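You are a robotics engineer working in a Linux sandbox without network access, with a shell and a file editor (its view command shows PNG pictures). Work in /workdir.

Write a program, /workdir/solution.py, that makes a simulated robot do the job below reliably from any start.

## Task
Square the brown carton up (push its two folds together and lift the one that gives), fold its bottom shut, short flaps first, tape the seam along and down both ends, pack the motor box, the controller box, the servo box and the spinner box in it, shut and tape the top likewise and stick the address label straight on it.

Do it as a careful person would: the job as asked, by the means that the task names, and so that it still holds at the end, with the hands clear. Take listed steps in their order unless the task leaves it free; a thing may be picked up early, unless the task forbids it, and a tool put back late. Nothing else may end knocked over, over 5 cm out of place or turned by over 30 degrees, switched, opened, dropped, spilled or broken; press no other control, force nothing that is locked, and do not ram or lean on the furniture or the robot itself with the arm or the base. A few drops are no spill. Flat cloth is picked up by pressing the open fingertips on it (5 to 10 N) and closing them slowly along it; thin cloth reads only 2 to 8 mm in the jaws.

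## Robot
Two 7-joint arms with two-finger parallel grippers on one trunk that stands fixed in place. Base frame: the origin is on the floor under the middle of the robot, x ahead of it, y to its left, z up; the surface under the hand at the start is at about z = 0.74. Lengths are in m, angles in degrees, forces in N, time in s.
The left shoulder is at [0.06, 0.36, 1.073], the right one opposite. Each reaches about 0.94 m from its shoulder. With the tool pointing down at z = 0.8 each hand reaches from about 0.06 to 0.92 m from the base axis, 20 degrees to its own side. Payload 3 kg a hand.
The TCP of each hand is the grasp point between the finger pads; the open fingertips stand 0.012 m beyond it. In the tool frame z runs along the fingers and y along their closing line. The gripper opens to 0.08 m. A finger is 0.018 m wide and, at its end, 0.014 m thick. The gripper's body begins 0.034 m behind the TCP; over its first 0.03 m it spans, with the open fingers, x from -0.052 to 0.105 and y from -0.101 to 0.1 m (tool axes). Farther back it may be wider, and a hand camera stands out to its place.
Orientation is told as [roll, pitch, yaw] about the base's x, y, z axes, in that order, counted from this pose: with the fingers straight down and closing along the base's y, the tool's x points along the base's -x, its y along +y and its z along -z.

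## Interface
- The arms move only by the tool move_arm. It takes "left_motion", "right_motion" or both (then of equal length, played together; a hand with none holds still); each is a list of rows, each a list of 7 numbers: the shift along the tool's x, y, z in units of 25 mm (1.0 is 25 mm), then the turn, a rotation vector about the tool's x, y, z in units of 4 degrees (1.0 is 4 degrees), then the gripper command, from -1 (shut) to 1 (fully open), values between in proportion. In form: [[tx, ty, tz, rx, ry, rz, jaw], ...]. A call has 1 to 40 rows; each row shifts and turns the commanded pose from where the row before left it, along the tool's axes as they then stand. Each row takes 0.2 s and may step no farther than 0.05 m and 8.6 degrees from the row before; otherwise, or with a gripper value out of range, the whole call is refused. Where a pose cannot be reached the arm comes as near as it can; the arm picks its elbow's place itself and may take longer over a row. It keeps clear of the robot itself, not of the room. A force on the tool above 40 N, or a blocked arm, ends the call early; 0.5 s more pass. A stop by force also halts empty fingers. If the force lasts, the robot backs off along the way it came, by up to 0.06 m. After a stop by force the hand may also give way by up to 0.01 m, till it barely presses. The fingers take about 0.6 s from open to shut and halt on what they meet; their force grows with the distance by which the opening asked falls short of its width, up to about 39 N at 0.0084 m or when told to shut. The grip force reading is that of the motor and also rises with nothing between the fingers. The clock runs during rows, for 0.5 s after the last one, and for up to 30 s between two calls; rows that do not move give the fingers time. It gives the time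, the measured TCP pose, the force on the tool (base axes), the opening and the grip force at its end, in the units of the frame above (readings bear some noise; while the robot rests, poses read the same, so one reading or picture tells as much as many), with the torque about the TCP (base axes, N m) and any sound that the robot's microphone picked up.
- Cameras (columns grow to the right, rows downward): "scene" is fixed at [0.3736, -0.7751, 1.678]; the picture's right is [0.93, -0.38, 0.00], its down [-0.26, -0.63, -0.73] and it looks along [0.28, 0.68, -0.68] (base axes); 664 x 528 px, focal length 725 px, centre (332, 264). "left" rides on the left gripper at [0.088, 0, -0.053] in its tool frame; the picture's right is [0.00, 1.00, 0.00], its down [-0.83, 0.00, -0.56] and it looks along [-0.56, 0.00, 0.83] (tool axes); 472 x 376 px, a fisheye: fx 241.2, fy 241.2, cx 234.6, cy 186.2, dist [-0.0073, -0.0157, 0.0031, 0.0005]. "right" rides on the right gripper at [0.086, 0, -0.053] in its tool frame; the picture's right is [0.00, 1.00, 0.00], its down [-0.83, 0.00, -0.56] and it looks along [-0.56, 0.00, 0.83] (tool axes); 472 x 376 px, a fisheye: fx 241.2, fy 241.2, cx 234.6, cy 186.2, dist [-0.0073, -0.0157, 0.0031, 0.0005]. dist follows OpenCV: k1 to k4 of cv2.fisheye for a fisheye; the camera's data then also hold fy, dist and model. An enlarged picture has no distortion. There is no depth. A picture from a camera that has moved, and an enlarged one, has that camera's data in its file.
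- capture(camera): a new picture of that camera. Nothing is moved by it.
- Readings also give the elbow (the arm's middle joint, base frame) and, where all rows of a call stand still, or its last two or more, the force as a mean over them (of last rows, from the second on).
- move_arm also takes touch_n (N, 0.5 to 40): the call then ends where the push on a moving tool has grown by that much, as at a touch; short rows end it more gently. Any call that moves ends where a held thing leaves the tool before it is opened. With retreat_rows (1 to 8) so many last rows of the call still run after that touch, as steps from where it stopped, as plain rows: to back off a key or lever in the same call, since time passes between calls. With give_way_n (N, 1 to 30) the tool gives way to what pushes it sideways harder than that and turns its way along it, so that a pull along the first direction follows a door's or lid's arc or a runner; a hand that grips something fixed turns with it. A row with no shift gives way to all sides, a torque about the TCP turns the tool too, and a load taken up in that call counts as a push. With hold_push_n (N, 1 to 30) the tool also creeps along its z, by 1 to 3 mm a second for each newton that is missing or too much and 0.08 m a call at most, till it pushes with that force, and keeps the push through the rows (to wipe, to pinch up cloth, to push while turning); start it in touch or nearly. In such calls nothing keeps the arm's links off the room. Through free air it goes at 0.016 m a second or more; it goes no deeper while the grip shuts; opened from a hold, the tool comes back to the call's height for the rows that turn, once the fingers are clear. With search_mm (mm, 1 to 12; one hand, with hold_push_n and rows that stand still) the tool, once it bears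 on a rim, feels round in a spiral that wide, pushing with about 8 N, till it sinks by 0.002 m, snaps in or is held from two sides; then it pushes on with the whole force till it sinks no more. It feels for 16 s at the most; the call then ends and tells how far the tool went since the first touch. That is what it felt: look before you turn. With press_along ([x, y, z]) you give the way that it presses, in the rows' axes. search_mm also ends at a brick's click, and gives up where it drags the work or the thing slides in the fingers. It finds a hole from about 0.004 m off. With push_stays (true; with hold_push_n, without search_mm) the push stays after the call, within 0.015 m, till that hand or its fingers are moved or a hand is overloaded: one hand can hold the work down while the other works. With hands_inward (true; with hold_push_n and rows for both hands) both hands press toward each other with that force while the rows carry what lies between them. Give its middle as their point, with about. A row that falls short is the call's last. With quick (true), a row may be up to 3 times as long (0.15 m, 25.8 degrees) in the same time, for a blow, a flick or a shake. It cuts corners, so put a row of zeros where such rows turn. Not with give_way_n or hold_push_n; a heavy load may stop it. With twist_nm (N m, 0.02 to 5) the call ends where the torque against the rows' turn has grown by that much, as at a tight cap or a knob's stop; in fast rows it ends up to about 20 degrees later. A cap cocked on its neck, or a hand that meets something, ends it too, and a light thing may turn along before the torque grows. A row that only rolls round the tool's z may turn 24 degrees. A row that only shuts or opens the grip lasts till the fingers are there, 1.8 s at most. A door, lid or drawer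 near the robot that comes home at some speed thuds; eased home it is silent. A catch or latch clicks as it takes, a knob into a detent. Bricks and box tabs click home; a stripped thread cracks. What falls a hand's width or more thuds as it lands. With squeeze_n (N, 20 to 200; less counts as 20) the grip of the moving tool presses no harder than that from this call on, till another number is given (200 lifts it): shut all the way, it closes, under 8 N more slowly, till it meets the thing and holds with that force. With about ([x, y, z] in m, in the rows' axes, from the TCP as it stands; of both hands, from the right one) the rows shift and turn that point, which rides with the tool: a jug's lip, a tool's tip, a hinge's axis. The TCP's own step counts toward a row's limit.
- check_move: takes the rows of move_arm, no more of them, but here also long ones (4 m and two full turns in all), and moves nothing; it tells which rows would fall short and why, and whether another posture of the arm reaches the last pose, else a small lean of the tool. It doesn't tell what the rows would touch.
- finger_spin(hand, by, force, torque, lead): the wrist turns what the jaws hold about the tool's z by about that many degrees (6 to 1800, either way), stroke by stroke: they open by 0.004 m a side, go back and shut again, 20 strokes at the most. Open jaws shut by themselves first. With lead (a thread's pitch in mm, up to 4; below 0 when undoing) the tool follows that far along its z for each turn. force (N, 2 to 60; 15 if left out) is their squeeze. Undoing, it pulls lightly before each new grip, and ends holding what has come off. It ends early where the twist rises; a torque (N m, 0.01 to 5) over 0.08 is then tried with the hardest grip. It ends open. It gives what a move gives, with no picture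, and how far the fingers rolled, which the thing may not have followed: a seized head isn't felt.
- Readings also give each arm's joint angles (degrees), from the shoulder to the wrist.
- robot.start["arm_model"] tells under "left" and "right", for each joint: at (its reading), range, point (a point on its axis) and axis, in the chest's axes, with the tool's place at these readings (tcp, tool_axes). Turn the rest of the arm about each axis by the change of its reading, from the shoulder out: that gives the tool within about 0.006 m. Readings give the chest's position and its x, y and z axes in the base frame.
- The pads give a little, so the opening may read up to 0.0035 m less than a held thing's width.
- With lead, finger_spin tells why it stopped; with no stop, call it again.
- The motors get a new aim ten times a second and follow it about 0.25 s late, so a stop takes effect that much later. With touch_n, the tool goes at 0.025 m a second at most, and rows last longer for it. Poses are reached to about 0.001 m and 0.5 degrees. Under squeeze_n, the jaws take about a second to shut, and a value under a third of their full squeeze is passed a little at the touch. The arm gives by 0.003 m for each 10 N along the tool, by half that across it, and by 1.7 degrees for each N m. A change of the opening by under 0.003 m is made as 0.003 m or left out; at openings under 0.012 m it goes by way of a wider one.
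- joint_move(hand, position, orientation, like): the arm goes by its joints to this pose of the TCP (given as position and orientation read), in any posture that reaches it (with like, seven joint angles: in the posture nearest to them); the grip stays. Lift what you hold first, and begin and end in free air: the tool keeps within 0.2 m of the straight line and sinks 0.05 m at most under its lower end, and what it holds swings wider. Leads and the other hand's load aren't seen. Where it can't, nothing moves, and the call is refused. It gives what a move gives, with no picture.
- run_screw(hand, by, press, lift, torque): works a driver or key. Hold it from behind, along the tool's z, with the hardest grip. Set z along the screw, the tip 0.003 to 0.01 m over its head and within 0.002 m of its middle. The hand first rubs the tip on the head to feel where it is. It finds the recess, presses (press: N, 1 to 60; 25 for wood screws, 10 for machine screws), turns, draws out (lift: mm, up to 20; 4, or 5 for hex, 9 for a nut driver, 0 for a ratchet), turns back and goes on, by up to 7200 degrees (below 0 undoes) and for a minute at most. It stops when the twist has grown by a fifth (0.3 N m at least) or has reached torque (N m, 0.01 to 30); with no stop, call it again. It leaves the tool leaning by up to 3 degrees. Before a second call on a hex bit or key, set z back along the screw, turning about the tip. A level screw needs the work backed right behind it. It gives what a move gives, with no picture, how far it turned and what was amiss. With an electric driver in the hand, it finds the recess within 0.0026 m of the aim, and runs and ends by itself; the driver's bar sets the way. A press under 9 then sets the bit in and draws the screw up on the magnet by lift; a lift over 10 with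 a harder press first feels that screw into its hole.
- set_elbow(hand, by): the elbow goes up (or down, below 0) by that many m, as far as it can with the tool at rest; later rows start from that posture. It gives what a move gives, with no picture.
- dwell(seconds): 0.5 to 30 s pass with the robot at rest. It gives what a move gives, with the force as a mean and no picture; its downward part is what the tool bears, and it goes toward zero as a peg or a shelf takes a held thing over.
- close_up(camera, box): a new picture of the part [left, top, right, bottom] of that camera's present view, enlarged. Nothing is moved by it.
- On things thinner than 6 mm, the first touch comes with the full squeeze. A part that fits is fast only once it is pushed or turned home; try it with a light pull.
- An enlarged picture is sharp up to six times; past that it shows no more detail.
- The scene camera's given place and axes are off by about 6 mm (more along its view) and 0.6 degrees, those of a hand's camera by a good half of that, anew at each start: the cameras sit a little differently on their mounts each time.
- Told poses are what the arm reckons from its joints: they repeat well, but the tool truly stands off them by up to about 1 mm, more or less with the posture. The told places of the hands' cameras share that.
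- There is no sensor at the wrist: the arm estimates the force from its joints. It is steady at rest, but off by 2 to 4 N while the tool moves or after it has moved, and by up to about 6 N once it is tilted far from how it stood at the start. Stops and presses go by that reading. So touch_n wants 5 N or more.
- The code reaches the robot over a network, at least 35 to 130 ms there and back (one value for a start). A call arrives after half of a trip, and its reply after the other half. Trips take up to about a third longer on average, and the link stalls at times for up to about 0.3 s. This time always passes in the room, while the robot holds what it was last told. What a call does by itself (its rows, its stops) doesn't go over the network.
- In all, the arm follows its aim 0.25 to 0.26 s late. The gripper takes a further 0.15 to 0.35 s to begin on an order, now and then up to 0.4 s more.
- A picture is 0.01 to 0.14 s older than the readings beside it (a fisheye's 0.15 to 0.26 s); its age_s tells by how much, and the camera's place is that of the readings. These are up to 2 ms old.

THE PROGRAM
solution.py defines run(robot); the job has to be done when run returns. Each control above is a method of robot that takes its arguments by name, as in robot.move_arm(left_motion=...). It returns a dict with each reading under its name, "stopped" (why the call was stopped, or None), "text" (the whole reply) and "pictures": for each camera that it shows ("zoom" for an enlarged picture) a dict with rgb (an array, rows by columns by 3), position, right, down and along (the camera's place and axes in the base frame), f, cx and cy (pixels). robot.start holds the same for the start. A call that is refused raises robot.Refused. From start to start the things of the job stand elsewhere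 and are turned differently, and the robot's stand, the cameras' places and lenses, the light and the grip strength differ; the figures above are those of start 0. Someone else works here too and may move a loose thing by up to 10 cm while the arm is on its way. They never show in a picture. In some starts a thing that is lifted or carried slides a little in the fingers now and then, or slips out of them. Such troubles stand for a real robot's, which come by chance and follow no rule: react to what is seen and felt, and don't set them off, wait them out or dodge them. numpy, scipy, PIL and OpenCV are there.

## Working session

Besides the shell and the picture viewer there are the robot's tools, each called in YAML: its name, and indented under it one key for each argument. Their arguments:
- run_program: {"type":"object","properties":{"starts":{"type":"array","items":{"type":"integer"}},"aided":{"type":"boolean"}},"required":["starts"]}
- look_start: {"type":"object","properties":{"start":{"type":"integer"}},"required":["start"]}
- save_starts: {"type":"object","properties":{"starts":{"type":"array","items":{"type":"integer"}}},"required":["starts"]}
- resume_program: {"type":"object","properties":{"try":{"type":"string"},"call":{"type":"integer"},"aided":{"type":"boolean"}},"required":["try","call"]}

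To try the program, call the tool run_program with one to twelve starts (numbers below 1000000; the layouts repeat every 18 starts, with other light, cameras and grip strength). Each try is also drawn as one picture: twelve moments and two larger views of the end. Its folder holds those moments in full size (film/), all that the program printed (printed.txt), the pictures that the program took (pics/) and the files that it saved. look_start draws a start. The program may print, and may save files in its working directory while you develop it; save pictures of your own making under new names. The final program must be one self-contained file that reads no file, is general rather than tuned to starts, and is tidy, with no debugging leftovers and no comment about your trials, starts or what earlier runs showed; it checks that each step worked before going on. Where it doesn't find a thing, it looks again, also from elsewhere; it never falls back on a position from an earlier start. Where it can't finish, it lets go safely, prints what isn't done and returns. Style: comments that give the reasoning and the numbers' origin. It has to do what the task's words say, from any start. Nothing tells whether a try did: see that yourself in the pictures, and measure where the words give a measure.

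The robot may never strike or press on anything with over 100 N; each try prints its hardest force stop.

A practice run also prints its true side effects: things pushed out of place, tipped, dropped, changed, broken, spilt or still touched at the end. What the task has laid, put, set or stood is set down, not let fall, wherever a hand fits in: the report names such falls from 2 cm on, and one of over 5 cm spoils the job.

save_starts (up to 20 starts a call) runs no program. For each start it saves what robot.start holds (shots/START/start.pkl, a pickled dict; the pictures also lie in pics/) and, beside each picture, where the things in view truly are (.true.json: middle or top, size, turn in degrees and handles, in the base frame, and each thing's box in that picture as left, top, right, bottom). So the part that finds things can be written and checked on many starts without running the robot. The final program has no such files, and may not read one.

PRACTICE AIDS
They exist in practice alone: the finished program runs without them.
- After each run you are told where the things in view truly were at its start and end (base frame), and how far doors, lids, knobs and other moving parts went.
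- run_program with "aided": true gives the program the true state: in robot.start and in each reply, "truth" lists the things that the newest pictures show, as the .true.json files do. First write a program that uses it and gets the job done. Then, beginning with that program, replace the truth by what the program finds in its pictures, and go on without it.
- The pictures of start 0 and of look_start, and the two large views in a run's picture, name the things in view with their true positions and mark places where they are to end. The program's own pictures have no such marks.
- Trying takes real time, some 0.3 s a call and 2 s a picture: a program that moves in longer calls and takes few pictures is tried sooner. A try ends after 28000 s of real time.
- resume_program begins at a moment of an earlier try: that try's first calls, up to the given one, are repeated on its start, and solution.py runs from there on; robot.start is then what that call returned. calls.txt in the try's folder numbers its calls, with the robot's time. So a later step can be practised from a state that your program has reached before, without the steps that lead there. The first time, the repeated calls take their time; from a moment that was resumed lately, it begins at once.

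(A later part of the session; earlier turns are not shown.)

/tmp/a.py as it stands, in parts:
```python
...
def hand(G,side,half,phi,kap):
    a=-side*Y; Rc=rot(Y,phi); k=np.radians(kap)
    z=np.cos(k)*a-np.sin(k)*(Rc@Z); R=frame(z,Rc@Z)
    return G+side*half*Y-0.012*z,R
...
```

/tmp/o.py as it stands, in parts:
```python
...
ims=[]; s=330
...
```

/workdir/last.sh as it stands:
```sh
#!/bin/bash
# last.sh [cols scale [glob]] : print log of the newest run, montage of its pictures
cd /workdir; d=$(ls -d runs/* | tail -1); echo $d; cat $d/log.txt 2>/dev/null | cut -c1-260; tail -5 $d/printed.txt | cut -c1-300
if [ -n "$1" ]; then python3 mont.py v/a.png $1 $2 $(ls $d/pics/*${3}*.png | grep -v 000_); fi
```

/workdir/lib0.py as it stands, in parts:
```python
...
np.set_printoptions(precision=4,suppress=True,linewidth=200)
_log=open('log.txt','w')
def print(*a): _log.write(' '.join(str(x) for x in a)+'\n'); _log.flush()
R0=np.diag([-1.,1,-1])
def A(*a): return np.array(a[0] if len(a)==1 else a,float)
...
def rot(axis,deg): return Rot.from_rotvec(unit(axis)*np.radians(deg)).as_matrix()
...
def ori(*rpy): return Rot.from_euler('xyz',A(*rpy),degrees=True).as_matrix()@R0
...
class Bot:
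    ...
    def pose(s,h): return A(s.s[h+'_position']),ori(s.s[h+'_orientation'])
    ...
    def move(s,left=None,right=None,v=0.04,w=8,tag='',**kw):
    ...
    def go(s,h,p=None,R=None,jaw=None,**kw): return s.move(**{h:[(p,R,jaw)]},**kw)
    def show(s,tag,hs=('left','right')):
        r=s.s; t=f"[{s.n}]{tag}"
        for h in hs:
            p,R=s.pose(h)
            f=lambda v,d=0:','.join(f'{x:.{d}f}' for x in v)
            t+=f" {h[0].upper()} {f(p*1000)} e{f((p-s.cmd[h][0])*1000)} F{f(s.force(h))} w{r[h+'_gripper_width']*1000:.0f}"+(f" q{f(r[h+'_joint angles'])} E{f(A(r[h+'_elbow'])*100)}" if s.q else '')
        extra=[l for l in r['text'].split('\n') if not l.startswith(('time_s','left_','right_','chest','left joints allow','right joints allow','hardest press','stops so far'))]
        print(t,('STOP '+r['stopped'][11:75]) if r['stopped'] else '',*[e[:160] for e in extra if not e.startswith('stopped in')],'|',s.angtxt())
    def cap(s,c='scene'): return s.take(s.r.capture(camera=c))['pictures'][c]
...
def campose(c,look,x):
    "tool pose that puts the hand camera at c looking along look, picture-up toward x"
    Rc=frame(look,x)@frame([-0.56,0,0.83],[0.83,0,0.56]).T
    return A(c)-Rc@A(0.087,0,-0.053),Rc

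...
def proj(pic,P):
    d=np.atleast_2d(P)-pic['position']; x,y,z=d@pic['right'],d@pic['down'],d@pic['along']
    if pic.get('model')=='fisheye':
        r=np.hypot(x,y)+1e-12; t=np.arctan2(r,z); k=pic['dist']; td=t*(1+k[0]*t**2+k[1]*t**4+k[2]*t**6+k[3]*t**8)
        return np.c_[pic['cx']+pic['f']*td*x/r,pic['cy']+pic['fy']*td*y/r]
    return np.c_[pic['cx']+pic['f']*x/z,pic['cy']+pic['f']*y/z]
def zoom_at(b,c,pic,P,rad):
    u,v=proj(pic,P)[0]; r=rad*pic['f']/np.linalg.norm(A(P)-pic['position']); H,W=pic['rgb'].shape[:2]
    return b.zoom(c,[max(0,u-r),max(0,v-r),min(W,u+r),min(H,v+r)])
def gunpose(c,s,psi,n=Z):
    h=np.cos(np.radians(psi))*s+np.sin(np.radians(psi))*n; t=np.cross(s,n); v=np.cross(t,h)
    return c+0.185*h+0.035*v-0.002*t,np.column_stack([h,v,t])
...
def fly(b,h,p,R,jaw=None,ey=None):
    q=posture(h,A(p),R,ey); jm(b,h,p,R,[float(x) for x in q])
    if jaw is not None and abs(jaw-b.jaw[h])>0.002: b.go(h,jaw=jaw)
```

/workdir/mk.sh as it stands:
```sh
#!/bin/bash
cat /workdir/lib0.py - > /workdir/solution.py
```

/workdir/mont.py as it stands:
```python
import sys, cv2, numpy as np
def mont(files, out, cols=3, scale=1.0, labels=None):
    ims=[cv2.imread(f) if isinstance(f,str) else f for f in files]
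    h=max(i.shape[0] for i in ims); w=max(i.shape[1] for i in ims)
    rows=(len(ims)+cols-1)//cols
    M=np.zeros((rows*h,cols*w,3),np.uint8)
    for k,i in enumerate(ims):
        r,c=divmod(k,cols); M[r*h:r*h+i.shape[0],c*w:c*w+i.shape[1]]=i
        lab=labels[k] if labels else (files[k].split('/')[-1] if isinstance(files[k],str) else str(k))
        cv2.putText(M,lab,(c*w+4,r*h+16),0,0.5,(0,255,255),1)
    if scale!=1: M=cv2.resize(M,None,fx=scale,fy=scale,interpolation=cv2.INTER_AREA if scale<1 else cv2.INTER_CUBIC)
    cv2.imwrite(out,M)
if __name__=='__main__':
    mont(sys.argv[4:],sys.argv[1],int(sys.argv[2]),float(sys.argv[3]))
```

resume_program:
  try: "033_start15"
  call: 157
  aided: true

```text
start 15: the program ran to its end; ended at 267 s after 33 calls; force stops 0; side effects: parcel back bottom is still touched; parcel gun is still touched; picture: runs/035_start15/film.png
truly, at the start (base frame, m): brown carton middle [0.557, -0.014, 0.742], turned -97.0 degrees; motor box middle [0.553, 0.176, 0.759], turned 133.0 degrees; brown carton inside top [0.515, -0.009, 0.818], turned -97.0 degrees; controller box middle [0.615, 0.366, 0.752], turned 172.0 degrees; servo box middle [0.74, 0.17, 0.755], turned 126.0 degrees; spinner box middle [0.753, 0.278, 0.76], turned 90.0 degrees; address label middle [0.868, 0.314, 0.815], turned -92.0 degrees; brown carton back wall middle [0.538, -0.163, 0.751], turned to 178.0 degrees (shut 90.0, open 0.0); brown carton back top flap middle [0.624, -0.174, 0.751], turned to 0.0 degrees (shut 90.0, open 0.0); brown carton back bottom flap middle [0.452, -0.152, 0.751], turned to 0.0 degrees (shut 90.0, open 0.0); brown carton front top flap middle [0.643, -0.025, 0.742], turned to 0.0 degrees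 (shut 90.0, open 0.0); brown carton left wall middle [0.561, 0.021, 0.748], turned to 2.0 degrees (shut 90.0, open 0.0); brown carton front bottom flap middle [0.471, -0.003, 0.742], turned to 0.0 degrees (shut 90.0, open 0.0); brown carton left top flap middle [0.643, 0.01, 0.748], turned to 0.0 degrees (shut 90.0, open 0.0); brown carton left bottom flap middle [0.48, 0.031, 0.748], turned to 0.0 degrees (shut 90.0, open 0.0); red tape gun middle [0.641, -0.413, 0.769], turned 35.0 degrees
truly, at the end (base frame, m): brown carton middle [0.587, -0.127, 0.864], turned 0.0 degrees; motor box middle [0.553, 0.176, 0.759], turned 133.0 degrees; brown carton inside top [0.587, -0.05, 0.906], turned 0.0 degrees; controller box middle [0.615, 0.366, 0.752], turned 172.0 degrees; servo box middle [0.74, 0.17, 0.755], turned 126.0 degrees; address label middle [0.868, 0.314, 0.815], turned -92.0 degrees; brown carton back bottom flap middle [0.593, -0.012, 0.912], turned to 90.3 degrees (shut 90.0, open 0.0); brown carton back wall middle [0.593, 0.027, 0.864], turned to 92.5 degrees (shut 90.0, open 0.0); red tape gun middle [0.355, -0.05, 1.016], turned -1.0 degrees; brown carton right bottom flap middle [0.664, -0.049, 0.908], turned to 90.0 degrees (shut 90.0, open 0.0); brown carton left bottom flap middle [0.516, -0.052, 0.908], turned to 90.0 degrees (shut 90.0, open 0.0); brown carton front bottom flap middle [0.587, -0.089, 0.912], turned to 90.2 degrees (shut 90.0, open 0.0); brown carton right wall middle [0.702, -0.05, 0.864], turned to 87.5 degrees (shut 90.0, open 0.0); brown carton left wall middle [0.478, -0.05, 0.864], turned to 87.5 degrees (shut 90.0, open 0.0); brown carton left top flap middle [0.478, -0.05, 0.781], turned to 0.0 degrees (shut 90.0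, open 0.0); leaflet middle [0.917, -0.003, 0.873], turned -84.0 degrees
truly, parts that move: brown carton back wall turns from 90 (shut) to 0 (open) degrees: 178 at the start, 92.5 to 178 on the way, 92.5 at the end; brown carton back top flap turns from 90 (shut) to 0 (open) degrees: 0 at the start, 0 to 0 on the way, 0 at the end; brown carton back bottom flap turns from 90 (shut) to 0 (open) degrees: 0 at the start, 0 to 90.3 on the way, 90.3 at the end; brown carton front top flap turns from 90 (shut) to 0 (open) degrees: 0 at the start, 0 to 0 on the way, 0 at the end; brown carton left wall turns from 90 (shut) to 0 (open) degrees: 2 at the start, 2 to 87.5 on the way, 87.5 at the end; brown carton front bottom flap turns from 90 (shut) to 0 (open) degrees: 0 at the start, 0 to 90.3 on the way, 90.2 at the end; brown carton left top flap turns from 90 (shut) to 0 (open) degrees: 0 at the start, 0 to 0 on the way, 0 at the end; brown carton left bottom flap turns from 90 (shut) to 0 (open) degrees: 0 at the start, 0 to 90 on the way, 90 at the end
```

```bash
cd /workdir; ./last.sh
```

```text
runs/035_start15
[1] L 589,17,928 e0,0,6 F-4,-3,24 w80  | kb=90 fb=90 lb=90 lw=88 rb=90 C=585,-127,864,y0,t90
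       {'name': 'brown carton left bottom flap', 'centre': [0.515, -0.052, 0.908], 'handles': [[0.546, -0.029, 0.908]], 'axis': [0.05, 1.0, 0.0], 'pivot': [0.477, -0.05, 0.908], 'now': 90.0}
       {'name': 'brown carton left wall', 'centre': [0.477, -0.05, 0.864], 'axis': [0.0, 0.0, 1.0], 'pivot': [0.482, 0.025, 0.864], 'now': 87.5}
[6] c[-11.   0.   0.]@22 Ty0.17 R 305,-51,1016 e-0,1,-0 F-3,-1,-4 w22  | 
[9] c[-11.   0.  -5.]@22 Ty0.59 R 304,-51,1010 e-1,1,-0 F-6,-0,-4 w22  heard: rip | 
[12] c[-11.   0. -10.]@22 Ty0.73 R 304,-51,1006 e-1,1,-0 F-6,-0,-4 w22  | C=586,-127,864,y0,t90
[15] c[-11.   0. -15.]@22 Ty0.66 R 304,-51,1000 e-2,1,-0 F-8,-0,-2 w22  | 
[18] c[-11.   0. -20.]@22 Ty0.57 R 304,-51,996 e-1,1,-0 F-6,-0,-3 w22  | 
[21] c[-11.   0. -30.]@22 Ty0.7 R 304,-51,986 e-1,1,1 F-8,1,-1 w22  | 
[23] c[-11.   0. -30.]@22 Ty0.53 R 304,-51,986 e-1,1,0 F-8,-1,-2 w22  | 
[24] c[-11.   0. -35.]@22 Ty0.68 R 304,-51,982 e-1,1,1 F-7,0,-3 w22  | C=587,-127,864,y0,t90
[25] c[-11.   0. -40.]@22 Ty0.7 R 304,-51,977 e-1,1,1 F-7,-0,-2 w22  | 
[26] c[-11.   0. -50.]@22 Ty0.56 R 305,-51,966 e-1,1,1 F-6,0,-2 w22  heard: rip | 
[27] c[-11.   0. -45.]@22 Ty0.56 R 305,-52,971 e-0,1,0 F-4,0,-6 w22  | 
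[28] c[-11.   0. -40.]@22 Ty0.66 R 305,-52,976 e-0,0,0 F-4,-0,-5 w22  | 
[29] c[-11.   0. -30.]@22 Ty0.78 R 305,-52,986 e-0,0,0 F-3,-1,-7 w22  | 
[30] c[-11.   0. -20.]@22 Ty0.78 R 305,-51,996 e-0,1,-0 F-3,0,-7 w22  | 
[31] c[-11.   0. -10.]@22 Ty0.6 R 305,-51,1006 e0,1,-0 F-6,-1,-5 w22  heard: rip | 
[32] c[-11.   0.  -5.]@22 Ty0.55 R 305,-51,1011 e0,1,-0 F-5,-2,-6 w22  | 
[33] c[-11.   0.   0.]@22 Ty0.35 R 307,-52,1016 e1,1,0 F-0,-1,-5 w22  | 
```

```bash
cd /workdir
./mk.sh <<'E'
def run(robot):
    b=Bot(robot); b.q=False
    b.go('left',b.cmd['left'][0]-0.005*Z)
    sc=b.cap('scene')
    M=A(0.5885,-0.05,0.914)
    E=M+0.1137*X; r=0.012; E2=M-0.1137*X
    def roller():
        p,R=b.pose('right'); return p-0.185*R[:,0]-0.035*R[:,1]+0.002*R[:,2]
    def g(c,a,show=True,**k):
        b.verbose=False; b.go('right',*gunpose(c,-X,a),**k); b.verbose=True
        if show: b.show(f" c{((roller()-E2)*1000).round(1)}@{a} Ty{b.s['right_torque'][1]}",['right'])
    g(E2+A(-0.01,0,0.012),20,0); g(E2+A(-0.016,0,0.004),20,0); g(E2+A(-0.016,0,-0.006),20)
    def push(d,n):
        R=b.cmd['right'][1]
        b.verbose=False; b.move(right=[(b.cmd['right'][0]+d*k/n,) for k in range(1,n+1)],hold_push_n=7,press_along=[float(x) for x in R.T@X]); b.verbose=True
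        b.show(f" c{((roller()-E2)*1000).round(1)} Ty{b.s['right_torque'][1]} t{b.s['time_s']}",['right'])
    push(0*Z,5); print(b.s['text'][-300:]); push(-0.02*Z,5); push(-0.045*Z,10)
    zoom_at(b,'scene',sc,E2,0.15)
    c=roller()-0.002*X
    for a in (35,45,48,51,54,57): g(c,a,w=3)
    g(E2-0.05*X-0.06*Z,57,v=0.005)
    g(E2-0.1*X+0.06*Z,57,v=0.01)
    b.go('left',b.cmd['left'][0]+0.05*Z+0.08*Y)
    H=A(0.575,-0.481,0.769); u=rot(Z,35)@X; G=H+0.05*u
    b.go('right',A(0.40,-0.3,1.12)); b.verbose=False
    fly(b,'right',G+0.2*Z,ori(0,0,35)); b.go('right',G+0.02*Z); b.go('right',G+0.002*Z,v=0.005); b.go('right',jaw=0.06); b.go('right',G+0.2*Z)
    for e,s,d in((E,1,A(0.07,-0.13,0.08)),(E2,-1,A(-0.1,-0.1,0.1))):
        fly(b,'right',*campose(e+d+0.1*Z,-d-0.03*Z,Z));b.go('right',b.cmd['right'][0]-0.1*Z)
        pic=b.cap('right'); zoom_at(b,'right',pic,e-0.03*Z,0.12); b.go('right',b.cmd['right'][0]+0.1*Z)
E
```

```text
(no output)
```

resume_program:
  try: "033_start15"
  call: 157
  aided: true

```text
start 15: the program ran to its end; ended at 282 s after 34 calls; force stops 0; side effects: none; picture: runs/036_start15/film.png
truly, at the start (base frame, m): brown carton middle [0.557, -0.014, 0.742], turned -97.0 degrees; motor box middle [0.553, 0.176, 0.759], turned 133.0 degrees; brown carton inside top [0.515, -0.009, 0.818], turned -97.0 degrees; controller box middle [0.615, 0.366, 0.752], turned 172.0 degrees; servo box middle [0.74, 0.17, 0.755], turned 126.0 degrees; spinner box middle [0.753, 0.278, 0.76], turned 90.0 degrees; address label middle [0.868, 0.314, 0.815], turned -92.0 degrees; brown carton back wall middle [0.538, -0.163, 0.751], turned to 178.0 degrees (shut 90.0, open 0.0); brown carton back top flap middle [0.624, -0.174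, 0.751], turned to 0.0 degrees (shut 90.0, open 0.0); brown carton back bottom flap middle [0.452, -0.152, 0.751], turned to 0.0 degrees (shut 90.0, open 0.0); brown carton front top flap middle [0.643, -0.025, 0.742], turned to 0.0 degrees (shut 90.0, open 0.0); brown carton left wall middle [0.561, 0.021, 0.748], turned to 2.0 degrees (shut 90.0, open 0.0); brown carton front bottom flap middle [0.471, -0.003, 0.742], turned to 0.0 degrees (shut 90.0, open 0.0); brown carton left top flap middle [0.643, 0.01, 0.748], turned to 0.0 degrees (shut 90.0, open 0.0); brown carton left bottom flap middle [0.48, 0.031, 0.748], turned to 0.0 degrees (shut 90.0, open 0.0); red tape gun middle [0.641, -0.413, 0.769], turned 35.0 degrees
truly, at the end (base frame, m): brown carton middle [0.59, -0.124, 0.864], turned 1.0 degrees; motor box middle [0.553, 0.176, 0.759], turned 133.0 degrees; brown carton inside top [0.588, -0.048, 0.906], turned 1.0 degrees; controller box middle [0.615, 0.366, 0.752], turned 172.0 degrees; servo box middle [0.74, 0.17, 0.755], turned 126.0 degrees; spinner box middle [0.753, 0.278, 0.76], turned 90.0 degrees; address label middle [0.868, 0.314, 0.815], turned -92.0 degrees; brown carton back bottom flap middle [0.593, -0.009, 0.912], turned to 90.3 degrees (shut 90.0, open 0.0); brown carton back wall middle [0.592, 0.029, 0.864], turned to 92.5 degrees (shut 90.0, open 0.0); brown carton right bottom flap middle [0.664, -0.044, 0.908], turned to 90.0 degrees (shut 90.0, open 0.0); brown carton left bottom flap middle [0.517, -0.051, 0.908], turned to 89.9 degrees (shut 90.0, open 0.0); brown carton left wall middle [0.479, -0.05, 0.864], turned to 87.5 degrees (shut 90.0, open 0.0); brown carton front bottom flap middle [0.589, -0.086, 0.912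], turned to 90.3 degrees (shut 90.0, open 0.0); brown carton right wall middle [0.703, -0.045, 0.864], turned to 87.5 degrees (shut 90.0, open 0.0); brown carton left top flap middle [0.479, -0.05, 0.782], turned to 0.0 degrees (shut 90.0, open 0.0); brown carton front top flap middle [0.59, -0.124, 0.778], turned to 0.3 degrees (shut 90.0, open 0.0)
truly, parts that move: brown carton back wall turns from 90 (shut) to 0 (open) degrees: 178 at the start, 92.5 to 178 on the way, 92.5 at the end; brown carton back top flap turns from 90 (shut) to 0 (open) degrees: 0 at the start, 0 to 5 on the way, 1.3 at the end; brown carton back bottom flap turns from 90 (shut) to 0 (open) degrees: 0 at the start, 0 to 90.3 on the way, 90.3 at the end; brown carton front top flap turns from 90 (shut) to 0 (open) degrees: 0 at the start, 0 to 0.3 on the way, 0.3 at the end; brown carton left wall turns from 90 (shut) to 0 (open) degrees: 2 at the start, 2 to 87.5 on the way, 87.5 at the end; brown carton front bottom flap turns from 90 (shut) to 0 (open) degrees: 0 at the start, 0 to 90.3 on the way, 90.3 at the end; brown carton left top flap turns from 90 (shut) to 0 (open) degrees: 0 at the start, 0 to 0 on the way, 0 at the end; brown carton left bottom flap turns from 90 (shut) to 0 (open) degrees: 0 at the start, 0 to 90 on the way, 89.9 at the end
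```

```bash
cd /workdir; ./last.sh 3 0.8 zoom
```

```text
runs/036_start15
[1] L 589,17,929 e0,0,5 F-4,-3,22 w80  | kb=90 fb=90 lb=90 lw=88 rb=90 C=585,-127,864,y0,t90
[5] c[-16.8   0.6  -6.4]@20 Ty0.33 R 296,-52,1004 e-0,0,0 F-0,-1,-4 w22  | 
[6] c[-14.    1.   -7.6] Ty0.52 t239.8 R 300,-51,1004 e0,0,0 F-5,0,-4 w22  heard: rip | 
ce: 39.0
right_joint angles: [15.0, -16.0, 11.6, 171.0, 115.0, 81.9, -45.5]
right_elbow: [0.0461, -0.3469, 1.3988]
right joints allow a turn about the tool's z of: [160.0, -160.0]
chest position: [-0.0006, 0.0, 1.0728]
chest axes: [[1.0, 0.0, 0.0006], [0.0, 1.0, 0.0], [-0.0006, 0.0, 1.0]]
heard: rip
[7] c[-12.3   0.9 -26.3] Ty0.31 t241.4 R 301,-51,984 e0,0,0 F-2,0,-4 w22  | C=588,-126,864,y0,t90
[8] c[-11.8   1.1 -73.7] Ty0.73 t244.0 R 303,-51,939 e0,0,0 F-8,1,-2 w22  heard: rip | 
[10] c[-13.1   0.5 -72.7]@35 Ty0.6 R 330,-52,976 e1,-1,1 F-4,0,-6 w22  | kt=4
[11] c[-13.6   0.1 -72.7]@45 Ty0.62 R 355,-52,997 e0,-1,1 F-5,-0,-6 w22  | 
[12] c[-13.7   0.1 -72.6]@48 Ty0.86 R 364,-52,1002 e0,-1,1 F-5,-0,-5 w22  | 
[13] c[-15.5  -0.1 -71.4]@51 Ty0.87 R 370,-51,1009 e-1,-0,3 F-13,0,-1 w22  | C=589,-126,864,y1,t90
[14] c[-17.6   1.  -71.1]@54 Ty1.04 R 378,-51,1014 e-3,-0,3 F-15,-0,2 w22  | kt=5 C=591,-125,864,y1,t90
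[15] c[-20.5   1.7 -70. ]@57 Ty1.16 R 384,-50,1019 e-5,0,4 F-19,-0,6 w22  | C=592,-125,864,y1,t90
[16] c[-47.3  -1.  -58.2]@57 Ty0.13 R 354,-53,1029 e0,-1,1 F0,-1,-5 w22  | 
[17] c[-98.4  -1.4  60.6]@57 Ty0.07 R 302,-53,1148 e-1,-1,-1 F0,0,-2 w22  heard: snap | 
[18] L 588,98,969 e-0,1,-4 F-1,-2,1 w80  | kt=1 C=590,-124,864,y1,t90
[19] R 399,-301,1119 e-1,-1,-1 F-1,1,-4 w22  | 
```

View /workdir/v/a.png

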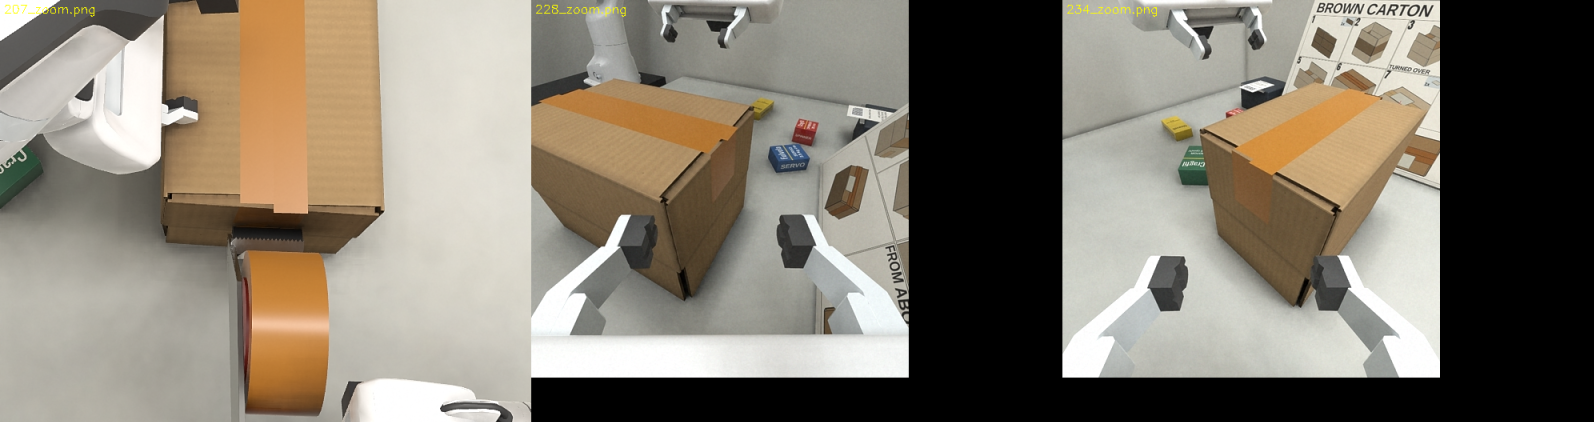

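```bash
cd /workdir
cat > warp.py <<'E'
import json,cv2,numpy as np
exec(open('/workdir/lib0.py').read().replace("_log=open('log.txt','w')","").replace("def print(*a)","def _p(*a)"))
def load(f):
    d=json.load(open(f.replace('.png','.json'))); d={k:(A(v) if isinstance(v,list) and k!='dist' else v) for k,v in d.items()}
    d['rgb']=cv2.imread(f)[...,::-1]; return d
def warp(pic,O,ex,ey,w,h,res=0.0004):
    "plane picture: columns along ex, rows along ey from O"
    g=np.mgrid[:int(h/res),:int(w/res)]*res; P=A(O)+g[1][...,None]*A(ex)+g[0][...,None]*A(ey)
    uv=proj(pic,P.reshape(-1,3)).reshape(*g.shape[1:],2).astype('f4')
    return cv2.remap(np.ascontiguousarray(pic['rgb']),uv[...,0],uv[...,1],cv2.INTER_CUBIC)
E
python3 - <<'E'
exec(open('warp.py').read())
a=load('runs/036_start15/pics/228_zoom.png'); b=load('runs/036_start15/pics/234_zoom.png'); print(a.keys())
o=[warp(p,(x,-0.1475,0.924),Y,-Z,0.2,0.19) for p,x in((a,0.7047),(b,0.4773))]
im=np.hstack(o)[...,::-1].copy(); im=cv2.convertScaleAbs(im,alpha=1.8)
for k in range(0,11): cv2.line(im,(0,25+25*k),(15,25+25*k),(0,0,255)); cv2.line(im,(500,25+25*k),(515,25+25*k),(0,0,255))
cv2.imwrite('v/a.png',im)
E
```

```text
dict_keys(['position', 'right', 'down', 'along', 'f', 'cx', 'cy', 'age_s', 'rgb'])
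```

View /workdir/v/a.png

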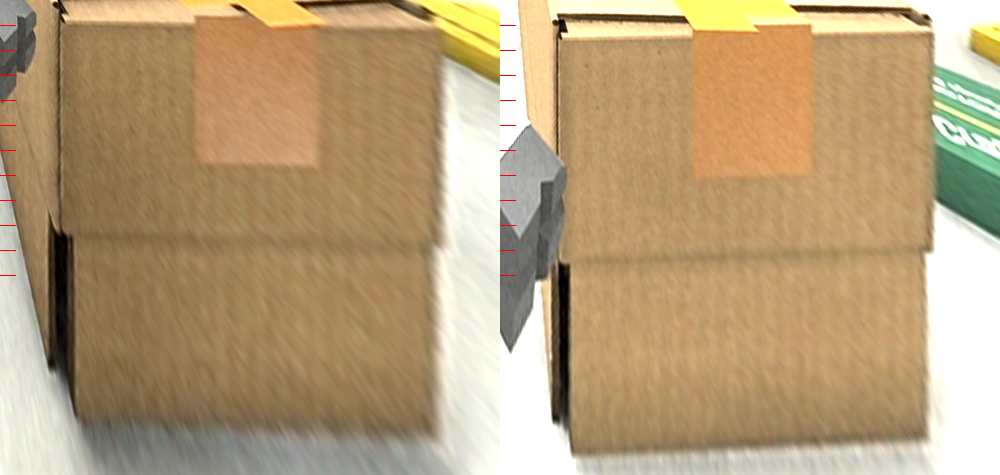

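```bash
cd /workdir
python3 - <<'E'
exec(open('warp.py').read())
import pickle
o=pickle.load(open('runs/008_start15/hand.pkl','rb')); ims=[]
for q,R,pic in o[1:3]:
    pic={k:(A(v) if isinstance(v,list) else v) for k,v in pic.items()}
    im=warp(pic,q-0.1*R[:,0]-0.26*R[:,2],R[:,0],R[:,2],0.24,0.29,0.0005)[...,::-1].copy()
    for k in range(-5,8): cv2.line(im,(200+40*k,0),(200+40*k,12),(0,0,255))
    for k in range(0,14): cv2.line(im,(0,520-40*k),(12,520-40*k),(0,0,255))
    cv2.circle(im,(200,520),3,(0,0,255),-1); ims.append(im)
cv2.imwrite('v/a.png',np.hstack(ims))
E
```

```text
(no output)
```

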